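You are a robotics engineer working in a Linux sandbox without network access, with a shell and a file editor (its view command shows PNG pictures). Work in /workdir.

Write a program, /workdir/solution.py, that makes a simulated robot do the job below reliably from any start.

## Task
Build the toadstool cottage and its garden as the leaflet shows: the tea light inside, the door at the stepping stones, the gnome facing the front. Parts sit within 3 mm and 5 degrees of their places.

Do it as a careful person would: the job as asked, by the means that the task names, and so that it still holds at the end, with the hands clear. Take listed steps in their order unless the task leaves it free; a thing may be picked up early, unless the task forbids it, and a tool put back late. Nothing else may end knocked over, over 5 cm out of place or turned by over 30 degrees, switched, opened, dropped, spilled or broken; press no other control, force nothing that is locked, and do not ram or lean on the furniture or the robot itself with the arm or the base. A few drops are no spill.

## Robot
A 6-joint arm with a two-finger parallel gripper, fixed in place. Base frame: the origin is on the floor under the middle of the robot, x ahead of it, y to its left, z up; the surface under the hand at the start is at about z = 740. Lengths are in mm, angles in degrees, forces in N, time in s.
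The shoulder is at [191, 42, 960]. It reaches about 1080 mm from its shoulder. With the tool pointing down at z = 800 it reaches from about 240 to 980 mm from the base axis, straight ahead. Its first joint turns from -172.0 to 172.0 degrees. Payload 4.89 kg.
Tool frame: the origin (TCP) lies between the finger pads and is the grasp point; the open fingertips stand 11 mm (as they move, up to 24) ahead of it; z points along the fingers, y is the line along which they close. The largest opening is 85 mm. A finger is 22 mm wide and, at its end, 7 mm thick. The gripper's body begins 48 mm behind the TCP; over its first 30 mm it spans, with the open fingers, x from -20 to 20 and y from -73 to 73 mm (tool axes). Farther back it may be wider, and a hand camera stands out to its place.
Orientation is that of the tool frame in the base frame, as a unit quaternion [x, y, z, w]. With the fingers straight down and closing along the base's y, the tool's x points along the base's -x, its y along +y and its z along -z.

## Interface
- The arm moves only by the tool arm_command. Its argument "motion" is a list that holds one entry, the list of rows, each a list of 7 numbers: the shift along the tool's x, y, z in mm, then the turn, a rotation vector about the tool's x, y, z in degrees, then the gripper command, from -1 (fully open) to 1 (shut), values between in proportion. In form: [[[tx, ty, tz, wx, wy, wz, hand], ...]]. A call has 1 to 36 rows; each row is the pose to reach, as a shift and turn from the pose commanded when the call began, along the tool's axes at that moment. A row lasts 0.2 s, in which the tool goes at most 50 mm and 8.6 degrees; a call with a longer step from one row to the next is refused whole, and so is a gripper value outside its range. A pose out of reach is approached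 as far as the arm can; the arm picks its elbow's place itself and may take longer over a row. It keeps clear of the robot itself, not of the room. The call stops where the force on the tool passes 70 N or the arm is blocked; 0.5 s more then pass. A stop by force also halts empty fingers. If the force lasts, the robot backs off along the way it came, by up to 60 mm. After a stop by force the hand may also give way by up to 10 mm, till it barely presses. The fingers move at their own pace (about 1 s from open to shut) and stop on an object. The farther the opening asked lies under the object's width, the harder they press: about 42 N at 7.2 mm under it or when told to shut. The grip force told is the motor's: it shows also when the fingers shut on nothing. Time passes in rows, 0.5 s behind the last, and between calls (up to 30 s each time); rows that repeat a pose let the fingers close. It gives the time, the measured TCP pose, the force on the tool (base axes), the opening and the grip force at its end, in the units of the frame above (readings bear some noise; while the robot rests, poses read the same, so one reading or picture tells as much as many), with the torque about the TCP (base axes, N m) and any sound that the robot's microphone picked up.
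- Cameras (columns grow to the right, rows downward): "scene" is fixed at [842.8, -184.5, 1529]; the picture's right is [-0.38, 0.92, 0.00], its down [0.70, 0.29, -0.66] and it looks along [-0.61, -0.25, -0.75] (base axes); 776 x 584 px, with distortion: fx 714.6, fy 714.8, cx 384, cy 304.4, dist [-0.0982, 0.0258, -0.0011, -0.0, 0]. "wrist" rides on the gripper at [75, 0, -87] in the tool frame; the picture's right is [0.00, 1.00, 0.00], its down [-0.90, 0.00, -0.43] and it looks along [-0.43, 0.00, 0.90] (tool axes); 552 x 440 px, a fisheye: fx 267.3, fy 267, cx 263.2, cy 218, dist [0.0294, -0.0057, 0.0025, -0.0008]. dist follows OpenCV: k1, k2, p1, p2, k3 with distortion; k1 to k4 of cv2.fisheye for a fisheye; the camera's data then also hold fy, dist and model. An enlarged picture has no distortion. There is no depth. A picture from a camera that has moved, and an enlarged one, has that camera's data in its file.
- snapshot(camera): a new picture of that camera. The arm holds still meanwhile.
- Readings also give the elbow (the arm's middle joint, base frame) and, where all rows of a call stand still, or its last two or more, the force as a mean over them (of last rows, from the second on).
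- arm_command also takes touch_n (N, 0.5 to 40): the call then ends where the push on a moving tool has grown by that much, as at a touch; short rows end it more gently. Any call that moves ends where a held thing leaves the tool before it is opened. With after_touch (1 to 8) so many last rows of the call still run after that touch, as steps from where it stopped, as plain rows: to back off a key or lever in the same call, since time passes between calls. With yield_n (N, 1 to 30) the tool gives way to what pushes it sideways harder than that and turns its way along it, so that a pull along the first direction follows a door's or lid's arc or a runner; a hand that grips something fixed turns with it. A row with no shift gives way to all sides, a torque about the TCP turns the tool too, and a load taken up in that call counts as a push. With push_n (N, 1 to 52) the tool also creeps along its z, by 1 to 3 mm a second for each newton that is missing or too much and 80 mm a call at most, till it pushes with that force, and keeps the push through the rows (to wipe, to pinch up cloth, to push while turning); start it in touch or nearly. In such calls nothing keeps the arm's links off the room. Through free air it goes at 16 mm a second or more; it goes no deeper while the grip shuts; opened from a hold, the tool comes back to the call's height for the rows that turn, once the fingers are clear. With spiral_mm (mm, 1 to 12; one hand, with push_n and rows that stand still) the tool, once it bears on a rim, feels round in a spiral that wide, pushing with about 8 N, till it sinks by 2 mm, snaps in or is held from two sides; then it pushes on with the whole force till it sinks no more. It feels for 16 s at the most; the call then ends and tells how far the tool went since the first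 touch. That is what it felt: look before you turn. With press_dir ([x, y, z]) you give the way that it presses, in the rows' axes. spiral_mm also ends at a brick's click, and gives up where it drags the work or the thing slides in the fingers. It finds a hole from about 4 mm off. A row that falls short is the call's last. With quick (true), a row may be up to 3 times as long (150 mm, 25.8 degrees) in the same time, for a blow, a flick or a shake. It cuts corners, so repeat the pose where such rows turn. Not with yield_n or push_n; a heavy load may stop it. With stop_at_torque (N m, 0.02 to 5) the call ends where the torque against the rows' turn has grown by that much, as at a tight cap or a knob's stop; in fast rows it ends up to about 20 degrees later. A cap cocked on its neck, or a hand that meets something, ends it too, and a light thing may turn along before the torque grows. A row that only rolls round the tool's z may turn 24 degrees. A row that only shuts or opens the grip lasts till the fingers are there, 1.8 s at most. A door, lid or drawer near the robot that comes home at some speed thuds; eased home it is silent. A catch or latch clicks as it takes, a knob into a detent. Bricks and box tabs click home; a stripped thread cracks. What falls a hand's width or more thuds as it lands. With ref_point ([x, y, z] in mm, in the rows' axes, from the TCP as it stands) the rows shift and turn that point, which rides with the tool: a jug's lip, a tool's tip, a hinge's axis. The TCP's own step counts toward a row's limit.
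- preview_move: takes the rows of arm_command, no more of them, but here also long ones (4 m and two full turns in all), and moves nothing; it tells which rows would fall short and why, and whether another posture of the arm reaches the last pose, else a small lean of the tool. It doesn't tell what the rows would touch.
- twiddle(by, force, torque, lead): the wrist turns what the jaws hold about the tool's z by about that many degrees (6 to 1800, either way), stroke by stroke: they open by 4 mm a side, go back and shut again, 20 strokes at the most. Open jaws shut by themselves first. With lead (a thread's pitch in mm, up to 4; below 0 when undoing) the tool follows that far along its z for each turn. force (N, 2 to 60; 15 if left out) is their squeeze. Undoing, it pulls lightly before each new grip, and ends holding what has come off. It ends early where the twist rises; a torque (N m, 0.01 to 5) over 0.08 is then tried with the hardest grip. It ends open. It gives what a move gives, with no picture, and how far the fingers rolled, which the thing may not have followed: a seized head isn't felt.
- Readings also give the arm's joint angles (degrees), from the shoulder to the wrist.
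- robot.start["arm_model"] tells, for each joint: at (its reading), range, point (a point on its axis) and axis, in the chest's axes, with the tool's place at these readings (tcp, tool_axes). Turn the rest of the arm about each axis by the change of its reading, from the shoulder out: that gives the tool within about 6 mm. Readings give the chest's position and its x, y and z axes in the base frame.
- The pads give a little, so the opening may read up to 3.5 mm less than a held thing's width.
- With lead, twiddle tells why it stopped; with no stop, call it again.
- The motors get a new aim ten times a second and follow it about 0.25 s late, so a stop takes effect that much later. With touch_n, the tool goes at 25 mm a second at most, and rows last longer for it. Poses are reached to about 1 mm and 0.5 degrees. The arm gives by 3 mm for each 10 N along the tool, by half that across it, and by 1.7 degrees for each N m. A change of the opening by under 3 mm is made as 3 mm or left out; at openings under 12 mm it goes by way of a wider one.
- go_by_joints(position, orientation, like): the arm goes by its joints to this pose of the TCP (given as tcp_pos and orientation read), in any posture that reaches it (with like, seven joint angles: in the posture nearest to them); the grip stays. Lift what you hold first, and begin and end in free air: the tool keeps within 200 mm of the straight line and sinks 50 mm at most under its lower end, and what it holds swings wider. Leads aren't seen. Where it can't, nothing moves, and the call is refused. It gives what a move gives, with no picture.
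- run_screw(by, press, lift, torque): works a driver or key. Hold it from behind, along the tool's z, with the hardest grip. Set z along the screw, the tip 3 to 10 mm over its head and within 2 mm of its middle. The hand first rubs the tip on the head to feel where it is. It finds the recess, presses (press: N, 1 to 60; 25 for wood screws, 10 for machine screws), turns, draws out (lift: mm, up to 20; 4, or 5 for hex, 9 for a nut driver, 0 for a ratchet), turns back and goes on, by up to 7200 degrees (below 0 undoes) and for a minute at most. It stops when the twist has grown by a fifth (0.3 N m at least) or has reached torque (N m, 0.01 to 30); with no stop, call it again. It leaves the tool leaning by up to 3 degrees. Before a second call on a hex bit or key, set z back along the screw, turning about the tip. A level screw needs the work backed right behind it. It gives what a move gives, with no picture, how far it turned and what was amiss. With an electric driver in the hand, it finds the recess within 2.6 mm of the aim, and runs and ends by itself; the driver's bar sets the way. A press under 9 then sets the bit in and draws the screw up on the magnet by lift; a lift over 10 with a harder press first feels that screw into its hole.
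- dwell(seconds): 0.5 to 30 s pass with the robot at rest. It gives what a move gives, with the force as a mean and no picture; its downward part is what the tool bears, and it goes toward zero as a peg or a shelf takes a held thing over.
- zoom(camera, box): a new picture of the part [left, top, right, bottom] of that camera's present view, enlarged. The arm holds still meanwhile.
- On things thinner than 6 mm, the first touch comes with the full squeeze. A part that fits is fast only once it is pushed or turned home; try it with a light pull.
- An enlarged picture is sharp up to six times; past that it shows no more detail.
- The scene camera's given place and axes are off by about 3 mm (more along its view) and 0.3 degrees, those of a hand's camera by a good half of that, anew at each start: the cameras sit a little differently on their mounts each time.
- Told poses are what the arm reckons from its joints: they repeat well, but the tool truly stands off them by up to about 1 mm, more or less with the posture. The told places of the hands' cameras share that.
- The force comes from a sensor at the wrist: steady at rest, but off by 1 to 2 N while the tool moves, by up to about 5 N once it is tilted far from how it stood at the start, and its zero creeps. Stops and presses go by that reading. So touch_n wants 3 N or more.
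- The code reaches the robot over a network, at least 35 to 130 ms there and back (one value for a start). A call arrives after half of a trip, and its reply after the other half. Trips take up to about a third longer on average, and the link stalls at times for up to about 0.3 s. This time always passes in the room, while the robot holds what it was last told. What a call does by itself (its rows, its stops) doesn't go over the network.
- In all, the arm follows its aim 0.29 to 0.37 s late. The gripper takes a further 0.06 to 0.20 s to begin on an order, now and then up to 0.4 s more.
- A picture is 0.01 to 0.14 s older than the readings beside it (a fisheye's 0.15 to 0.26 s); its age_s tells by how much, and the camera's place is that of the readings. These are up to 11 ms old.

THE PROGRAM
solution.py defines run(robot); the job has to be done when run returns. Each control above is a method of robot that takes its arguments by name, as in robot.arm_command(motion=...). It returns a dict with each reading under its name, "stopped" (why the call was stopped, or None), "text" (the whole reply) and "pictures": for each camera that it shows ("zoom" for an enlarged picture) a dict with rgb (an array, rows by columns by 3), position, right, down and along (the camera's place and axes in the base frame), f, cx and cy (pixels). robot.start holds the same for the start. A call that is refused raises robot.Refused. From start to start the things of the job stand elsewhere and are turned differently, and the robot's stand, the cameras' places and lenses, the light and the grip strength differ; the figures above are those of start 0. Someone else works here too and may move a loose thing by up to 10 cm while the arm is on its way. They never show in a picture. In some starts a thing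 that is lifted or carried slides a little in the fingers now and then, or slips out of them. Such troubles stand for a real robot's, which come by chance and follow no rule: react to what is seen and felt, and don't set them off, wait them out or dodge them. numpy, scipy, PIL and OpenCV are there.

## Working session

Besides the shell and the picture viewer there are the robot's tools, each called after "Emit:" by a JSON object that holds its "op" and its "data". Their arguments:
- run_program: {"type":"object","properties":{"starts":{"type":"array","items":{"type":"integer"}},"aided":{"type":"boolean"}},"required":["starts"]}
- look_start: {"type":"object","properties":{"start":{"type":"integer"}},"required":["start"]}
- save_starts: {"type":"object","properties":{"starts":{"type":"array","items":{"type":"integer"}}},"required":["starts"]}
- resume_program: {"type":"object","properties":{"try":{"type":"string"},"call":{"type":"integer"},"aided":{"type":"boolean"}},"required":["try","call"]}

Start 0 reads:
time_s: 0.0
tcp_pos: [314.5, -356.1, 988.0]
orientation: [0.0, 1.0, 0.0, 0.0]
ft_force: [0.0, 0.0, 0.0]
wrist_torque: [0.0, 0.0, 0.0]
width: 85.2
gripper_force: 0.0
joint angles: [-72.3, -6.0, 0.0, 118.9, 113.0, 90.0, -72.3]
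elbow: [53.0, 43.8, 1383.1]
chest position: [-0.1, 0.1, 960.0]
chest axes: [[1.0, 0.0, 0.0], [0.0, 1.0, 0.0], [0.0, 0.0, 1.0]]
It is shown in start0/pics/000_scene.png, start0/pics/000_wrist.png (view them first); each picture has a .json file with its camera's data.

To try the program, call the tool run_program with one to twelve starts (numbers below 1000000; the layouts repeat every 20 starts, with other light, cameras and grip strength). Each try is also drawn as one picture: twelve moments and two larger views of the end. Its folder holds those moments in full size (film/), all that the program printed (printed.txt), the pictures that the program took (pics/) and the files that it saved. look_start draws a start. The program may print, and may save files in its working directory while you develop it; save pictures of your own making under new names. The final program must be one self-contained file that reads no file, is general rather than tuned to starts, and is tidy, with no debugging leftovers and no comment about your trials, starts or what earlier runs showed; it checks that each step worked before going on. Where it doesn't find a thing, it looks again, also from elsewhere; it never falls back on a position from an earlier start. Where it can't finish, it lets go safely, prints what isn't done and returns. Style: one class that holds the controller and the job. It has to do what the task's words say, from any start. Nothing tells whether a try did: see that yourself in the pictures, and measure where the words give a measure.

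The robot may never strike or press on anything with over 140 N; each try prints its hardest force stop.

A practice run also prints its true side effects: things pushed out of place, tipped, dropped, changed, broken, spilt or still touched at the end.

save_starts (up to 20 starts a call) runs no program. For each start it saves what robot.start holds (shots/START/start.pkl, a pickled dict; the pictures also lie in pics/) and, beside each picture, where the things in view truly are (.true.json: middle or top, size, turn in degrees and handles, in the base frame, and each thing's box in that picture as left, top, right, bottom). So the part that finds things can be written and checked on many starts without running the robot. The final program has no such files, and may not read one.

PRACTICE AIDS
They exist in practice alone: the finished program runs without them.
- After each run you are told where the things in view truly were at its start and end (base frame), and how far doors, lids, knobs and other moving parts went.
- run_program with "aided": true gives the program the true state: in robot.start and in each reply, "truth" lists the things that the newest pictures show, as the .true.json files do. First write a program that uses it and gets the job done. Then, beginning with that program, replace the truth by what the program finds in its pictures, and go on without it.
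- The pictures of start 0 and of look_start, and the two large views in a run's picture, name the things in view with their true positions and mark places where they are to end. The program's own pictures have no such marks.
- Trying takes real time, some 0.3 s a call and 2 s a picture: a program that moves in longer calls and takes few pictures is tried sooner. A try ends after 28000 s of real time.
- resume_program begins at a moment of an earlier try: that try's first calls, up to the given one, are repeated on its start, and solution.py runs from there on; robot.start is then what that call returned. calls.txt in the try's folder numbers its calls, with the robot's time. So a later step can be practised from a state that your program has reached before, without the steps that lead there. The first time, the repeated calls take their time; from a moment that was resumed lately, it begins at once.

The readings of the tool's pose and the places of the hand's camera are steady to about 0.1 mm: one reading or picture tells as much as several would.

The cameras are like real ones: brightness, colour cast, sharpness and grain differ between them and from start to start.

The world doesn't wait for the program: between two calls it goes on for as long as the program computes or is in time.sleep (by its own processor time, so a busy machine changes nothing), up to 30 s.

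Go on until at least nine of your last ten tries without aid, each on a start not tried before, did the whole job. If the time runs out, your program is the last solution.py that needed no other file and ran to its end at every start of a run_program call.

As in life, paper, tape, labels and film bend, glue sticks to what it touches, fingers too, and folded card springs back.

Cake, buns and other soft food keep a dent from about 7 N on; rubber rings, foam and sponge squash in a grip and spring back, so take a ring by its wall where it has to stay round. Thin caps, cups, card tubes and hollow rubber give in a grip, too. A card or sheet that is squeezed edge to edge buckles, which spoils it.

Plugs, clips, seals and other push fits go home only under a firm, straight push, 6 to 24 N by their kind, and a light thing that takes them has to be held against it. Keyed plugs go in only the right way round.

```bash
cd /workdir; ls -laR . | head -50; cat start0/pics/*.json; nproc; free -g; python3 -c "import cv2, scipy, numpy; print(cv2.__version__, scipy.__version__, numpy.__version__)"
```

```text
.:
total 16
drwxr-xr-x  4 agent agent 4096 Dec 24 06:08 .
drwxr-xr-x 22 root  root  4096 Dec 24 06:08 ..
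drwxr-xr-x  2 agent agent 4096 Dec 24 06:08 pics
drwxr-xr-x  3 agent agent 4096 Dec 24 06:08 start0

./pics:
total 8
drwxr-xr-x 2 agent agent 4096 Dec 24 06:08 .
drwxr-xr-x 4 agent agent 4096 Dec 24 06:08 ..

./start0:
total 12
drwxr-xr-x 3 agent agent 4096 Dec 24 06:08 .
drwxr-xr-x 4 agent agent 4096 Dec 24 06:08 ..
drwxr-xr-x 2 agent agent 4096 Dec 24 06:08 pics

./start0/pics:
total 1060
drwxr-xr-x 2 agent agent   4096 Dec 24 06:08 .
drwxr-xr-x 3 agent agent   4096 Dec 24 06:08 ..
-rw-r--r-- 1 agent agent    273 Jan  1  1970 000_scene.json
-rw-r--r-- 1 agent agent 697421 Jan  1  1970 000_scene.png
-rw-r--r-- 1 agent agent    271 Jan  1  1970 000_wrist.json
-rw-r--r-- 1 agent agent 368421 Jan  1  1970 000_wrist.png
{"position": [842.8, -184.5, 1529.0], "right": [-0.3805, 0.9248, 0.0], "down": [0.6954, 0.2861, -0.6592], "along": [-0.6096, -0.2508, -0.752], "f": 714.6, "cx": 384.0, "cy": 304.4, "fy": 714.8, "dist": [-0.0982, 0.0258, -0.0011, -0.0, 0], "model": "radial", "age_s": 0.082}{"position": [240.3, -354.6, 1074.2], "right": [-0.0017, 1.0, 0.0001], "down": [0.9025, 0.0015, 0.4306], "along": [0.4306, 0.0008, -0.9025], "f": 267.3, "cx": 263.2, "cy": 218.0, "fy": 267.0, "dist": [0.0294, -0.0057, 0.0025, -0.0008], "model": "fisheye", "age_s": 0.198}2
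               total        used        free      shared  buff/cache   available
Mem:               3           0           3           0           0           3
Swap:              0           0           0
4.12.0 1.16.1 2.3.5
```

View /workdir/start0/pics/000_scene.png

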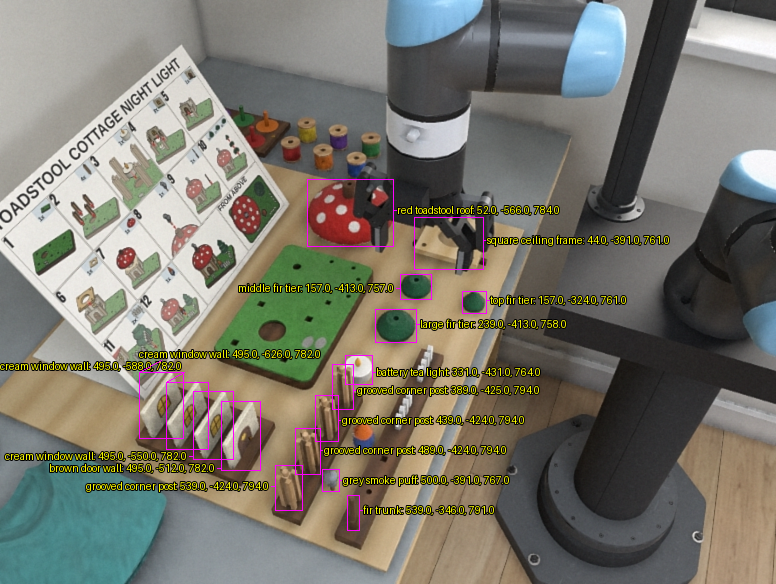

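View /workdir/start0/pics/000_wrist.png

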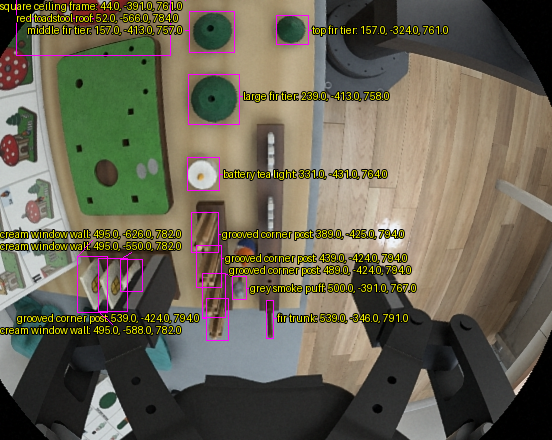

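Emit:
{"op": "save_starts", "data": {"starts": [0,1,2,3,4,5,6,7,8,9,10,11,12,13,14,15,16,17,18,19]}}

```text
shots/0: start.pkl, pics/000_scene.true.json, pics/000_wrist.true.json
shots/1: start.pkl, pics/000_scene.true.json, pics/000_wrist.true.json
shots/2: start.pkl, pics/000_scene.true.json, pics/000_wrist.true.json
shots/3: start.pkl, pics/000_scene.true.json, pics/000_wrist.true.json
shots/4: start.pkl, pics/000_scene.true.json, pics/000_wrist.true.json
shots/5: start.pkl, pics/000_scene.true.json, pics/000_wrist.true.json
shots/6: start.pkl, pics/000_scene.true.json, pics/000_wrist.true.json
shots/7: start.pkl, pics/000_scene.true.json, pics/000_wrist.true.json
shots/8: start.pkl, pics/000_scene.true.json, pics/000_wrist.true.json
shots/9: start.pkl, pics/000_scene.true.json, pics/000_wrist.true.json
shots/10: start.pkl, pics/000_scene.true.json, pics/000_wrist.true.json
shots/11: start.pkl, pics/000_scene.true.json, pics/000_wrist.true.json
shots/12: start.pkl, pics/000_scene.true.json, pics/000_wrist.true.json
shots/13: start.pkl, pics/000_scene.true.json, pics/000_wrist.true.json
shots/14: start.pkl, pics/000_scene.true.json, pics/000_wrist.true.json
shots/15: start.pkl, pics/000_scene.true.json, pics/000_wrist.true.json
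shots/16: start.pkl, pics/000_scene.true.json, pics/000_wrist.true.json
shots/17: start.pkl, pics/000_scene.true.json, pics/000_wrist.true.json
shots/18: start.pkl, pics/000_scene.true.json, pics/000_wrist.true.json
shots/19: start.pkl, pics/000_scene.true.json, pics/000_wrist.true.json
```

Emit:
{"op": "look_start", "data": {"start": 1}}

```text
time_s: 0.0
tcp_pos: [382.4, -463.8, 1039.9]
orientation: [0.0, 1.0, 0.0, 0.0]
ft_force: [0.0, 0.0, 0.0]
wrist_torque: [0.0, 0.0, 0.0]
width: 85.2
gripper_force: 0.0
joint angles: [-68.9, 9.3, 0.0, 95.0, 104.4, 90.0, -68.9]
elbow: [91.0, -62.0, 1379.0]
chest position: [0.0, -0.1, 960.0]
chest axes: [[1.0, 0.0, 0.0], [0.0, 1.0, 0.0], [0.0, 0.0, 1.0]]
pictures: runs/002_start1/pics/000_scene.png, runs/002_start1/pics/000_wrist.png
```

```bash
cd /workdir; cat shots/0/pics/000_scene.true.json; echo; echo; cat shots/0/pics/000_wrist.true.json; echo; ls -R shots/0 runs; python3 -c "
import pickle
d=pickle.load(open('shots/0/start.pkl','rb'))
for k,v in d.items():
    if k=='pictures':
        for c,p in v.items(): print(c,{a:(b if a!='rgb' else b.shape) for a,b in p.items()})
    else: print(k,':',v)
"
```

```text
{"time_s": 0.0, "things": [{"name": "grooved corner post", "centre": [539.0, -424.0, 794.0], "size": [18.0, 18.0, 87.0], "yaw": -180.0, "tilt": 0, "foot_top_z": [751.0, 838.0], "box": [275, 465, 302, 510]}, {"name": "grooved corner post", "centre": [489.0, -424.0, 794.0], "size": [18.0, 18.0, 87.0], "yaw": -180.0, "tilt": 0, "foot_top_z": [751.0, 838.0], "box": [295, 428, 320, 474]}, {"name": "grooved corner post", "centre": [439.0, -424.0, 794.0], "size": [18.0, 18.0, 87.0], "yaw": -180.0, "tilt": 0, "foot_top_z": [751.0, 838.0], "box": [315, 395, 338, 441]}, {"name": "grooved corner post", "centre": [389.0, -425.0, 794.0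], "size": [18.0, 18.0, 87.0], "yaw": -180.0, "tilt": 0, "foot_top_z": [751.0, 838.0], "box": [332, 364, 353, 409]}, {"name": "battery tea light", "centre": [331.0, -431.0, 764.0], "size": [37.0, 37.0, 34.0], "yaw": 171.0, "tilt": 0, "foot_top_z": [747.0, 781.0], "box": [345, 355, 372, 384]}, {"name": "cream window wall", "centre": [495.0, -550.0, 782.0], "size": [66.0, 6.0, 64.0], "yaw": -180.0, "tilt": 0, "foot_top_z": [750.0, 814.0], "box": [193, 391, 233, 459]}, {"name": "cream window wall", "centre": [495.0, -588.0, 782.0], "size": [66.0, 6.0, 64.0], "yaw": -180.0, "tilt": 0, "foot_top_z": [750.0, 814.0], "box": [166, 382, 208, 449]}, {"name": "cream window wall", "centre": [495.0, -626.0, 782.0], "size": [66.0, 6.0, 64.0], "yaw": -180.0, "tilt": 0, "foot_top_z": [750.0, 814.0], "box": [139, 372, 183, 438]}, {"name": "brown door wall", "centre": [495.0, -512.0, 782.0], "size": [66.0, 14.0, 64.0], "yaw": -180.0, "tilt": 0, "foot_top_z": [750.0, 814.0], "box": [221, 401, 260, 470]}, {"name": "square ceiling frame", "centre": [44.0, -391.0, 761.0], "size": [100.0, 100.0, 10.0], "yaw": -180.0, "tilt": 0, "foot_top_z": [756.0, 766.0], "box": [414, 217, 483, 269]}, {"name": "red toadstool roof", "centre": [52.0, -566.0, 784.0], "size": [140.0, 140.0, 74.0], "yaw": -180.0, "tilt": 0, "foot_top_z": [747.0, 821.0], "box": [307, 179, 393, 246]}, {"name": "grey smoke puff", "centre": [500.0, -391.0, 767.0], "size": [17.0, 17.0, 41.0], "yaw": -116.0, "tilt": 0, "foot_top_z": [747.0, 788.0], "box": [322, 469, 339, 491]}, {"name": "fir trunk", "centre": [539.0, -346.0, 791.0], "size": [12.0, 12.0, 83.0], "yaw": -180.0, "tilt": 0, "foot_top_z": [750.0, 833.0], "box": [347, 495, 359, 530]}, {"name": "large fir tier", "centre": [239.0, -413.0, 758.0], "size": [54.0, 54.0, 22.0], "yaw":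 -180.0, "tilt": 0, "foot_top_z": [747.0, 769.0], "box": [375, 309, 416, 342]}, {"name": "middle fir tier", "centre": [157.0, -413.0, 757.0], "size": [44.0, 44.0, 20.0], "yaw": -180.0, "tilt": 0, "foot_top_z": [747.0, 767.0], "box": [400, 274, 431, 299]}, {"name": "top fir tier", "centre": [157.0, -324.0, 761.0], "size": [32.0, 32.0, 28.0], "yaw": 8.0, "tilt": 0, "foot_top_z": [747.0, 775.0], "box": [462, 291, 486, 313]}]}

{"time_s": 0.0, "things": [{"name": "grooved corner post", "centre": [539.0, -424.0, 794.0], "size": [18.0, 18.0, 87.0], "yaw": -180.0, "tilt": 0, "foot_top_z": [751.0, 838.0], "box": [206, 298, 228, 340]}, {"name": "grooved corner post", "centre": [489.0, -424.0, 794.0], "size": [18.0, 18.0, 87.0], "yaw": -180.0, "tilt": 0, "foot_top_z": [751.0, 838.0], "box": [202, 273, 225, 317]}, {"name": "grooved corner post", "centre": [439.0, -424.0, 794.0], "size": [18.0, 18.0, 87.0], "yaw": -180.0, "tilt": 0, "foot_top_z": [751.0, 838.0], "box": [196, 245, 221, 287]}, {"name": "grooved corner post", "centre": [389.0, -425.0, 794.0], "size": [18.0, 18.0, 87.0], "yaw": -180.0, "tilt": 0, "foot_top_z": [751.0, 838.0], "box": [191, 212, 218, 252]}, {"name": "battery tea light", "centre": [331.0, -431.0, 764.0], "size": [37.0, 37.0, 34.0], "yaw": 171.0, "tilt": 0, "foot_top_z": [747.0, 781.0], "box": [187, 157, 219, 190]}, {"name": "cream window wall", "centre": [495.0, -550.0, 782.0], "size": [66.0, 6.0, 64.0], "yaw": -180.0, "tilt": 0, "foot_top_z": [750.0, 814.0], "box": [120, 259, 142, 291]}, {"name": "cream window wall", "centre": [495.0, -588.0, 782.0], "size": [66.0, 6.0, 64.0], "yaw": -180.0, "tilt": 0, "foot_top_z": [750.0, 814.0], "box": [98, 258, 127, 311]}, {"name": "cream window wall", "centre": [495.0, -626.0, 782.0], "size": [66.0, 6.0, 64.0], "yaw":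 -180.0, "tilt": 0, "foot_top_z": [750.0, 814.0], "box": [77, 256, 107, 312]}, {"name": "brown door wall", "centre": [495.0, -512.0, 782.0], "size": [66.0, 14.0, 64.0], "yaw": -180.0, "tilt": 0, "foot_top_z": [750.0, 814.0]}, {"name": "square ceiling frame", "centre": [44.0, -391.0, 761.0], "size": [100.0, 100.0, 10.0], "yaw": -180.0, "tilt": 0, "foot_top_z": [756.0, 766.0], "box": [167, -90, 280, -13]}, {"name": "red toadstool roof", "centre": [52.0, -566.0, 784.0], "size": [140.0, 140.0, 74.0], "yaw": -180.0, "tilt": 0, "foot_top_z": [747.0, 821.0], "box": [16, -85, 170, 55]}, {"name": "grey smoke puff", "centre": [500.0, -391.0, 767.0], "size": [17.0, 17.0, 41.0], "yaw": -116.0, "tilt": 0, "foot_top_z": [747.0, 788.0], "box": [232, 276, 246, 299]}, {"name": "fir trunk", "centre": [539.0, -346.0, 791.0], "size": [12.0, 12.0, 83.0], "yaw": -180.0, "tilt": 0, "foot_top_z": [750.0, 833.0], "box": [266, 300, 273, 338]}, {"name": "large fir tier", "centre": [239.0, -413.0, 758.0], "size": [54.0, 54.0, 22.0], "yaw": -180.0, "tilt": 0, "foot_top_z": [747.0, 769.0], "box": [188, 74, 239, 124]}, {"name": "middle fir tier", "centre": [157.0, -413.0, 757.0], "size": [44.0, 44.0, 20.0], "yaw": -180.0, "tilt": 0, "foot_top_z": [747.0, 767.0], "box": [189, 11, 234, 52]}, {"name": "top fir tier", "centre": [157.0, -324.0, 761.0], "size": [32.0, 32.0, 28.0], "yaw": 8.0, "tilt": 0, "foot_top_z": [747.0, 775.0], "box": [276, 15, 308, 44]}]}
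runs:
002_start1

runs/002_start1:
pics

runs/002_start1/pics:
000_scene.json
000_scene.png
000_wrist.json
000_wrist.png

shots/0:
pics
start.pkl

shots/0/pics:
000_scene.json
000_scene.png
000_scene.true.json
000_wrist.json
000_wrist.png
000_wrist.true.json
stopped : None
text : time_s: 0.0
tcp_pos: [314.5, -356.1, 988.0]
orientation: [0.0, 1.0, 0.0, 0.0]
ft_force: [0.0, 0.0, 0.0]
wrist_torque: [0.0, 0.0, 0.0]
width: 85.2
gripper_force: 0.0
joint angles: [-72.3, -6.0, 0.0, 118.9, 113.0, 90.0, -72.3]
elbow: [53.0, 43.8, 1383.1]
chest position: [-0.1, 0.1, 960.0]
chest axes: [[1.0, 0.0, 0.0], [0.0, 1.0, 0.0], [0.0, 0.0, 1.0]]
time_s : 0.0
tcp_pos : [314.5, -356.1, 988.0]
orientation : [0.0, 1.0, 0.0, 0.0]
ft_force : [0.0, 0.0, 0.0]
wrist_torque : [0.0, 0.0, 0.0]
width : 85.2
gripper_force : 0.0
joint angles : [-72.3, -6.0, 0.0, 118.9, 113.0, 90.0, -72.3]
elbow : [53.0, 43.8, 1383.1]
chest position : [-0.1, 0.1, 960.0]
chest axes : [[1.0, 0.0, 0.0], [0.0, 1.0, 0.0], [0.0, 0.0, 1.0]]
scene {'position': array([ 842.8, -184.5, 1529. ]), 'right': array([-0.3805,  0.9248,  0.    ]), 'down': array([ 0.6954,  0.2861, -0.6592]), 'along': array([-0.6096, -0.2508, -0.752 ]), 'f': 714.6, 'cx': 384.0, 'cy': 304.4, 'fy': 714.8, 'dist': array([-0.0982,  0.0258, -0.0011, -0.    ,  0.    ]), 'model': 'radial', 'age_s': 0.082, 'rgb': (584, 776, 3)}
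wrist {'position': array([ 240.3, -354.6, 1074.2]), 'right': array([-1.7e-03,  1.0e+00,  1.0e-04]), 'down': array([0.9025, 0.0015, 0.4306]), 'along': array([ 4.306e-01,  8.000e-04, -9.025e-01]), 'f': 267.3, 'cx': 263.2, 'cy': 218.0, 'fy': 267.0, 'dist': array([ 0.0294, -0.0057,  0.0025, -0.0008]), 'model': 'fisheye', 'age_s': 0.198, 'rgb': (440, 552, 3)}
arm_model : {'at': [-72.25, -5.98, 0.0, 118.93, 112.96, 90.0, -72.25], 'range': [[-170.0, 170.0], [-95.0, 112.0], [0.0, 0.0], [2.0, 164.0], [-66.0, 273.0], [-170.0, 170.0], [-175.0, 175.0]], 'point': [[60.0, 0.0, 0.0], [191.4, 42.1, 0.0], [191.4, 42.1, 0.0], [53.2, 44.3, 422.7], [163.2, -299.5, 269.9], [284.2, -260.8, 269.9], [314.7, -356.0, 169.9]], 'axis': [[0.0, 0.0, 1.0], [0.9524, 0.3048, 0.0], [0.0, 0.0, 0.0], [0.9524, 0.3048, 0.0], [-0.9524, -0.3048, 0.0], [-0.3048, 0.9524, -0.0002], [0.0001, -0.0002, -1.0]], 'slides': [False, False, False, False, False, False, False], 'tcp': [314.7, -356.1, 27.9], 'tool_axes': [[-1.0, 0.0, -0.0001], [0.0, 1.0, -0.0002], [0.0001, -0.0002, -1.0]]}
```

View /workdir/runs/002_start1/pics/000_scene.png

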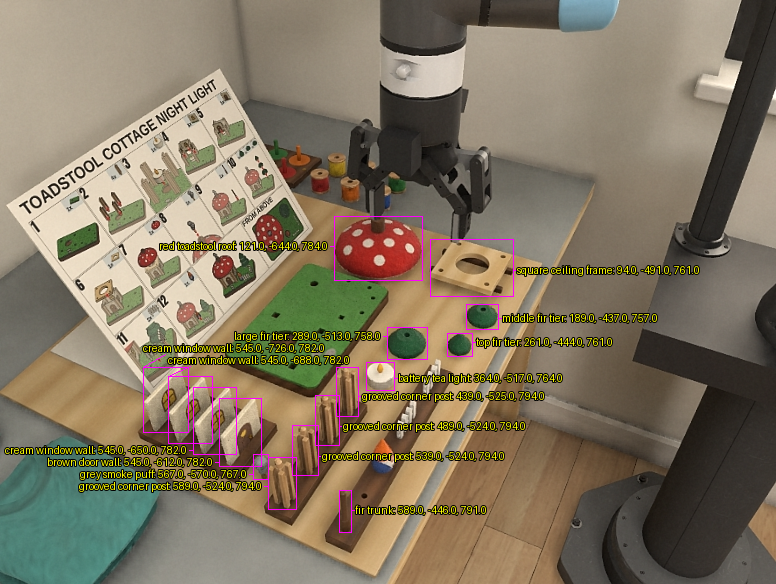

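```bash
cd /workdir; python3 -c "
import pickle, numpy as np, cv2, json
ims=[];iw=[]
for s in range(20):
    d=pickle.load(open(f'shots/{s}/start.pkl','rb'))
    p=d['pictures']['scene']
    print(s,d['tcp_pos'],d['orientation'],p['position'],p['along'],p['rgb'].shape,p['f'], d['pictures']['wrist']['rgb'].shape,d['pictures']['wrist']['f'],d['pictures']['wrist']['model'], d['chest position'])
    im=cv2.resize(p['rgb'][...,::-1],(776,584)); cv2.putText(im,str(s),(10,30),0,1,(0,0,255),2); ims.append(im)
    im=cv2.resize(d['pictures']['wrist']['rgb'][...,::-1],(552,440)); cv2.putText(im,str(s),(10,30),0,1,(0,0,255),2); iw.append(im)
for k in range(0,20,4):
    cv2.imwrite(f'pics/m{k}.png',np.vstack([np.hstack(ims[k:k+2]),np.hstack(ims[k+2:k+4])]))
cv2.imwrite('pics/mw.png',cv2.resize(np.vstack([np.hstack(iw[k:k+5]) for k in range(0,20,5)]),None,fx=.7,fy=.7))
"
cat > solution.py <<'E'
import numpy as np
def run(robot):
    s=robot.start
    print(s['text'])
    for t in s.get('truth',[]): print(t)
    for box in ([0,40,300,400],[0,170,130,300],[60,130,190,260],[120,60,250,190],[170,140,300,270],[40,240,170,370],[110,210,240,340],[80,290,210,420],[200,230,390,400],[130,360,280,490],[260,350,390,540],[320,330,460,560]):
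        r=robot.zoom(camera='scene',box=box)
        p=r['pictures']['zoom']
        print(box,p['rgb'].shape,{k:v for k,v in p.items() if k!='rgb'})
    print(r['text'])
E
```

```text
0 [314.5, -356.1, 988.0] [0.0, 1.0, 0.0, 0.0] [ 842.8 -184.5 1529. ] [-0.6096 -0.2508 -0.752 ] (584, 776, 3) 714.6 (440, 552, 3) 267.3 fisheye [-0.1, 0.1, 960.0]
1 [382.4, -463.8, 1039.9] [0.0, 1.0, 0.0, 0.0] [ 935.8 -220.7 1457.3] [-0.6645 -0.3355 -0.6678] (584, 776, 3) 708.7 (440, 552, 3) 267.3 fisheye [0.0, -0.1, 960.0]
2 [521.4, -280.0, 1030.9] [0.0, 1.0, 0.0, 0.001] [ 831.1 -250.1 1517.4] [-0.5696 -0.374  -0.7319] (584, 776, 3) 683.1 (440, 552, 3) 267.3 fisheye [0.0, -0.0, 960.1]
3 [391.9, -273.2, 1054.2] [0.001, 1.0, 0.001, -0.001] [ 727.8 -345.  1575.6] [-0.5275 -0.267  -0.8065] (584, 776, 3) 676.7 (440, 552, 3) 267.3 fisheye [-0.0, 0.1, 959.9]
4 [311.8, -460.1, 1052.1] [0.0, 1.0, 0.0, 0.0] [1280.  -203.1 1595.6] [-0.7659 -0.2494 -0.5927] (584, 776, 3) 731.8 (440, 552, 3) 267.3 fisheye [-0.1, -0.0, 959.9]
5 [552.3, -95.6, 1081.4] [0.0, 1.0, 0.0, 0.0] [1118.5 -190.1 1843. ] [-0.6104 -0.2009 -0.7662] (584, 776, 3) 731.8 (440, 552, 3) 267.3 fisheye [0.0, 0.1, 960.1]
6 [445.1, -453.1, 1086.1] [0.0, 1.0, 0.0, 0.0] [ 977.1 -189.7 1413.7] [-0.7062 -0.2946 -0.6438] (584, 776, 3) 731.8 (440, 552, 3) 267.3 fisheye [0.1, -0.1, 959.8]
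7 [348.8, -520.7, 998.6] [0.0, 1.0, 0.0, 0.0] [1143.2 -100.9 1718.1] [-0.6344 -0.3541 -0.6871] (584, 776, 3) 731.8 (440, 552, 3) 267.3 fisheye [0.1, 0.1, 960.2]
8 [76.1, -505.8, 1011.8] [0.0, 1.0, 0.0, 0.0] [ 712.4 -187.4 1627.9] [-0.3369 -0.3581 -0.8708] (584, 776, 3) 565.8 (440, 552, 3) 267.3 fisheye [-0.1, 0.1, 959.9]
9 [497.7, -397.6, 1093.1] [0.0, 1.0, 0.0, -0.001] [1003.2 -302.6 1425.7] [-0.7459 -0.2078 -0.6328] (584, 776, 3) 727.0 (440, 552, 3) 267.3 fisheye [-0.1, 0.1, 960.0]
10 [288.2, -342.1, 1026.2] [0.0, 1.0, 0.0, 0.0] [ 751.1 -217.6 1560.8] [-0.5416 -0.2799 -0.7926] (584, 776, 3) 675.9 (440, 552, 3) 267.3 fisheye [-0.1, -0.1, 960.2]
11 [385.1, -492.7, 1054.6] [0.0, 1.0, 0.001, 0.0] [1223.4 -249.3 1624.6] [-0.7488 -0.2505 -0.6137] (584, 776, 3) 731.8 (440, 552, 3) 267.3 fisheye [0.2, -0.0, 960.0]
12 [64.9, -435.5, 1072.3] [0.0, 1.0, -0.001, 0.0] [ 986.3 -282.5 1464.2] [-0.6989 -0.2325 -0.6763] (584, 776, 3) 606.5 (440, 552, 3) 267.3 fisheye [0.0, -0.2, 959.9]
13 [274.0, -388.7, 1090.6] [0.0, 1.0, -0.001, 0.0] [ 810.  -374.  1580.6] [-0.564  -0.1257 -0.8161] (584, 776, 3) 724.6 (440, 552, 3) 267.3 fisheye [0.3, 0.0, 960.1]
14 [-6.2, -494.4, 1061.7] [0.0, 1.0, 0.0, 0.0] [ 691.8 -159.2 1606.5] [-0.3617 -0.4044 -0.84  ] (584, 776, 3) 591.3 (440, 552, 3) 267.3 fisheye [-0.0, -0.1, 960.0]
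15 [337.9, -273.7, 1052.1] [-0.001, 1.0, 0.0, 0.0] [ 818.1 -181.4 1553.1] [-0.4969 -0.3689 -0.7855] (584, 776, 3) 640.1 (440, 552, 3) 267.3 fisheye [-0.1, -0.0, 960.0]
16 [600.0, -166.1, 1080.8] [0.0, 1.0, 0.0, 0.0] [ 888.  -234.1 1547.7] [-0.5974 -0.1784 -0.7818] (584, 776, 3) 708.8 (440, 552, 3) 267.3 fisheye [-0.0, 0.2, 960.2]
17 [54.8, -614.4, 1044.2] [0.001, 1.0, 0.0, 0.0] [1187.4   55.8 1602.8] [-0.6787 -0.4536 -0.5776] (584, 776, 3) 731.8 (440, 552, 3) 267.3 fisheye [0.0, -0.1, 959.9]
18 [11.8, -472.0, 1022.5] [0.0, 1.0, 0.0, 0.0] [ 871.8   29.1 1897.2] [-0.3884 -0.4019 -0.8292] (584, 776, 3) 731.8 (440, 552, 3) 267.3 fisheye [0.0, -0.0, 960.1]
19 [579.1, -254.1, 992.6] [-0.001, 1.0, 0.0, 0.0] [-204.7 -329.8 1629. ] [ 0.5491 -0.1315 -0.8254] (584, 776, 3) 609.4 (440, 552, 3) 267.3 fisheye [-0.0, -0.1, 960.0]
```

Emit:
{"op": "run_program", "data": {"starts": [0], "aided": true}}

```text
start 0: the program ran to its end; ended at 1 s after 12 calls; force stops 0; side effects: none; picture: runs/003_start0/film.png
truly, at the start (base frame, mm): grooved corner post middle [539.0, -424.0, 794.0], turned -180.0 degrees; grooved corner post middle [489.0, -424.0, 794.0], turned -180.0 degrees; grooved corner post middle [439.0, -424.0, 794.0], turned -180.0 degrees; grooved corner post middle [389.0, -425.0, 794.0], turned -180.0 degrees; battery tea light middle [331.0, -431.0, 764.0], turned 171.0 degrees; cream window wall middle [495.0, -550.0, 782.0], turned -180.0 degrees; cream window wall middle [495.0, -588.0, 782.0], turned -180.0 degrees; cream window wall middle [495.0, -626.0, 782.0], turned -180.0 degrees; brown door wall middle [495.0, -512.0, 782.0], turned -180.0 degrees; square ceiling frame middle [44.0, -391.0, 761.0], turned -180.0 degrees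; red toadstool roof middle [52.0, -566.0, 784.0], turned -180.0 degrees; grey smoke puff middle [500.0, -391.0, 767.0], turned -116.0 degrees; fir trunk middle [539.0, -346.0, 791.0], turned -180.0 degrees; large fir tier middle [239.0, -413.0, 758.0], turned -180.0 degrees; middle fir tier middle [157.0, -413.0, 757.0], turned -180.0 degrees; top fir tier middle [157.0, -324.0, 761.0], turned 8.0 degrees
truly, at the end (base frame, mm): grooved corner post middle [539.0, -424.0, 794.0], turned -180.0 degrees; grooved corner post middle [489.0, -424.0, 794.0], turned -180.0 degrees; grooved corner post middle [439.0, -424.0, 794.0], turned -180.0 degrees; grooved corner post middle [389.0, -425.0, 794.0], turned -180.0 degrees; battery tea light middle [331.0, -431.0, 764.0], turned 171.0 degrees; cream window wall middle [495.0, -550.0, 782.0], turned -180.0 degrees; cream window wall middle [495.0, -588.0, 782.0], turned -180.0 degrees; cream window wall middle [495.0, -626.0, 782.0], turned -180.0 degrees; brown door wall middle [495.0, -512.0, 782.0], turned -180.0 degrees; square ceiling frame middle [44.0, -391.0, 761.0], turned -180.0 degrees; red toadstool roof middle [52.0, -566.0, 784.0], turned -180.0 degrees; grey smoke puff middle [500.0, -391.0, 767.0], turned -116.0 degrees; fir trunk middle [539.0, -346.0, 791.0], turned -180.0 degrees; large fir tier middle [239.0, -413.0, 758.0], turned -180.0 degrees; middle fir tier middle [157.0, -413.0, 757.0], turned -180.0 degrees; top fir tier middle [157.0, -324.0, 761.0], turned 8.0 degrees
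.4, 'age_s': 0.065}
[120, 60, 250, 190] (584, 776, 3) {'position': array([ 842.8, -184.5, 1529. ]), 'right': array([-0.3805,  0.9248,  0.    ]), 'down': array([ 0.6954,  0.2861, -0.6592]), 'along': array([-0.6096, -0.2508, -0.752 ]), 'f': 3088.1, 'cx': 1263.3, 'cy': 1080.2, 'age_s': 0.078}
[170, 140, 300, 270] (584, 776, 3) {'position': array([ 842.8, -184.5, 1529. ]), 'right': array([-0.3805,  0.9248,  0.    ]), 'down': array([ 0.6954,  0.2861, -0.6592]), 'along': array([-0.6096, -0.2508, -0.752 ]), 'f': 3158.0, 'cx': 1053.0, 'cy': 735.6, 'age_s': 0.081}
[40, 240, 170, 370] (584, 776, 3) {'position': array([ 842.8, -184.5, 1529. ]), 'right': array([-0.3805,  0.9248,  0.    ]), 'down': array([ 0.6954,  0.2861, -0.6592]), 'along': array([-0.6096, -0.2508, -0.752 ]), 'f': 3135.0, 'cx': 1634.1, 'cy': 288.0, 'age_s': 0.047}
[110, 210, 240, 340] (584, 776, 3) {'position': array([ 842.8, -184.5, 1529. ]), 'right': array([-0.3805,  0.9248,  0.    ]), 'down': array([ 0.6954,  0.2861, -0.6592]), 'along': array([-0.6096, -0.2508, -0.752 ]), 'f': 3160.0, 'cx': 1323.1, 'cy': 423.2, 'age_s': 0.051}
[80, 290, 210, 420] (584, 776, 3) {'position': array([ 842.8, -184.5, 1529. ]), 'right': array([-0.3805,  0.9248,  0.    ]), 'down': array([ 0.6954,  0.2861, -0.6592]), 'along': array([-0.6096, -0.2508, -0.752 ]), 'f': 3145.4, 'cx': 1455.9, 'cy': 63.6, 'age_s': 0.074}
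[200, 230, 390, 400] (584, 776, 3) {'position': array([ 842.8, -184.5, 1529. ]), 'right': array([-0.3805,  0.9248,  0.    ]), 'down': array([ 0.6954,  0.2861, -0.6592]), 'along': array([-0.6096, -0.2508, -0.752 ]), 'f': 2433.2, 'cx': 693.6, 'cy': 254.9, 'age_s': 0.087}
[130, 360, 280, 490] (584, 776, 3) {'position': array([ 842.8, -184.5, 1529. ]), 'right': array([-0.3805,  0.9248,  0.    ]), 'down': array([ 0.6954,  0.2861, -0.6592]), 'along': array([-0.6096, -0.2508, -0.752 ]), 'f': 3120.6, 'cx': 1181.2, 'cy': -243.6, 'age_s': 0.053}
[260, 350, 390, 540] (584, 776, 3) {'position': array([ 842.8, -184.5, 1529. ]), 'right': array([-0.3805,  0.9248,  0.    ]), 'down': array([ 0.6954,  0.2861, -0.6592]), 'along': array([-0.6096, -0.2508, -0.752 ]), 'f': 2156.0, 'cx': 568.6, 'cy': -137.6, 'age_s': 0.08}
[320, 330, 460, 560] (584, 776, 3) {'position': array([ 842.8, -184.5, 1529. ]), 'right': array([-0.3805,  0.9248,  0.    ]), 'down': array([ 0.6954,  0.2861, -0.6592]), 'along': array([-0.6096, -0.2508, -0.752 ]), 'f': 1784.2, 'cx': 372.7, 'cy': -64.2, 'age_s': 0.036}
2.50 times; it has an f, cx and cy of its own
```

```bash
cd /workdir; ls -R runs/003_start0; cat runs/003_start0/calls.txt; head -c 3000 runs/003_start0/printed.txt
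```

```text
runs/003_start0:
calls.txt
film
film.png
pics
printed.txt
solution.py

runs/003_start0/film:
00_0s.png
01_0s.png
02_0s.png
03_0s.png
04_0s.png
05_0s.png
06_1s.png
07_1s.png
08_1s.png
09_1s.png
10_1s.png
11_1s.png

runs/003_start0/pics:
000_scene.json
000_scene.png
000_wrist.json
000_wrist.png
001_zoom.json
001_zoom.png
002_zoom.json
002_zoom.png
003_zoom.json
003_zoom.png
004_zoom.json
004_zoom.png
005_zoom.json
005_zoom.png
006_zoom.json
006_zoom.png
007_zoom.json
007_zoom.png
008_zoom.json
008_zoom.png
009_zoom.json
009_zoom.png
010_zoom.json
010_zoom.png
011_zoom.json
011_zoom.png
012_zoom.json
012_zoom.png
1 0.1 s zoom
2 0.2 s zoom
3 0.2 s zoom
4 0.3 s zoom
5 0.4 s zoom
6 0.5 s zoom
7 0.6 s zoom
8 0.7 s zoom
9 0.7 s zoom
10 0.8 s zoom
11 1.0 s zoom
12 1.1 s zoom
time_s: 0.0
tcp_pos: [314.5, -356.1, 988.0]
orientation: [0.0, 1.0, 0.0, 0.0]
ft_force: [0.0, 0.0, 0.0]
wrist_torque: [0.0, 0.0, 0.0]
width: 85.2
gripper_force: 0.0
joint angles: [-72.3, -6.0, 0.0, 118.9, 113.0, 90.0, -72.3]
elbow: [53.0, 43.8, 1383.1]
chest position: [-0.1, 0.1, 960.0]
chest axes: [[1.0, 0.0, 0.0], [0.0, 1.0, 0.0], [0.0, 0.0, 1.0]]
{'name': 'grooved corner post', 'centre': [539.0, -424.0, 794.0], 'size': [18.0, 18.0, 87.0], 'yaw': -180.0, 'tilt': 0, 'foot_top_z': [751.0, 838.0]}
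{'name': 'grooved corner post', 'centre': [489.0, -424.0, 794.0], 'size': [18.0, 18.0, 87.0], 'yaw': -180.0, 'tilt': 0, 'foot_top_z': [751.0, 838.0]}
{'name': 'grooved corner post', 'centre': [439.0, -424.0, 794.0], 'size': [18.0, 18.0, 87.0], 'yaw': -180.0, 'tilt': 0, 'foot_top_z': [751.0, 838.0]}
{'name': 'grooved corner post', 'centre': [389.0, -425.0, 794.0], 'size': [18.0, 18.0, 87.0], 'yaw': -180.0, 'tilt': 0, 'foot_top_z': [751.0, 838.0]}
{'name': 'battery tea light', 'centre': [331.0, -431.0, 764.0], 'size': [37.0, 37.0, 34.0], 'yaw': 171.0, 'tilt': 0, 'foot_top_z': [747.0, 781.0]}
{'name': 'cream window wall', 'centre': [495.0, -550.0, 782.0], 'size': [66.0, 6.0, 64.0], 'yaw': -180.0, 'tilt': 0, 'foot_top_z': [750.0, 814.0]}
{'name': 'cream window wall', 'centre': [495.0, -588.0, 782.0], 'size': [66.0, 6.0, 64.0], 'yaw': -180.0, 'tilt': 0, 'foot_top_z': [750.0, 814.0]}
{'name': 'cream window wall', 'centre': [495.0, -626.0, 782.0], 'size': [66.0, 6.0, 64.0], 'yaw': -180.0, 'tilt': 0, 'foot_top_z': [750.0, 814.0]}
{'name': 'brown door wall', 'centre': [495.0, -512.0, 782.0], 'size': [66.0, 14.0, 64.0], 'yaw': -180.0, 'tilt': 0, 'foot_top_z': [750.0, 814.0]}
{'name': 'square ceiling frame', 'centre': [44.0, -391.0, 761.0], 'size': [100.0, 100.0, 10.0], 'yaw': -180.0, 'tilt': 0, 'foot_top_z': [756.0, 766.0]}
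{'name': 'red toadstool roof', 'centre': [52.0, -566.0, 784.0], 'size': [140.0, 140.0, 74.0], 'yaw': -180.0, 'tilt': 0, 'foot_top_z': [747.0, 821.0]}
{'name': 'grey smoke puff', 'centre': [500.0, -391.0, 767.0], 'size': [17.0, 17.0, 41.0], 'yaw': -116.0, 'tilt': 0, 'foot_top_z': [747.0, 788.0]}
{'name': 'fir trunk', 'centre': [539.0, -346.0, 791.0], 'size': [12.0, 12.0, 83.0], 'yaw': -180.0, 'tilt': 0, 'foot_top_z': [750.0, 833.0]}
{'name': 'large fir tier', 'centre': [239.0, -413.0, 758.0], 'size': [54.0, 54.0, 22.0], 'yaw': -180.0, 'tilt': 0, 'foot_top_z': [747.0, 769.0]}
{'name': 'middle fir tier', 'centre': [157.0, -413.0, 757.0], 'size': [44.0, 44.0, 20.0], 'yaw': -180.0, 'tilt': 0, 'foot_top_z': [747.0, 767.0]}
{'name': 'top fir tier', 'centre': [157.0, -324.0, 761.0], 'size': [32.0, 32.0, 28.0], 'yaw': 8.0, 'tilt': 0, 'foot_top_z': [747.0, 775.0]}
[0, 40, 300, 400] (584, 776, 3) {'position': array([ 842.8, -184.5, 1529. ]), 'right': array([-0.3805,  0.9248,  0.    ]), 'down': array([ 0.6954,  0.2861, -0.6592]), 'along': array([-0.6096, -0.2508, -0.752 ]), 'f': 1116.8, 'cx': 664.1, 'cy': 429.1, 'age_s': 0.085}
[0, 170, 130, 300] (584, 776
```

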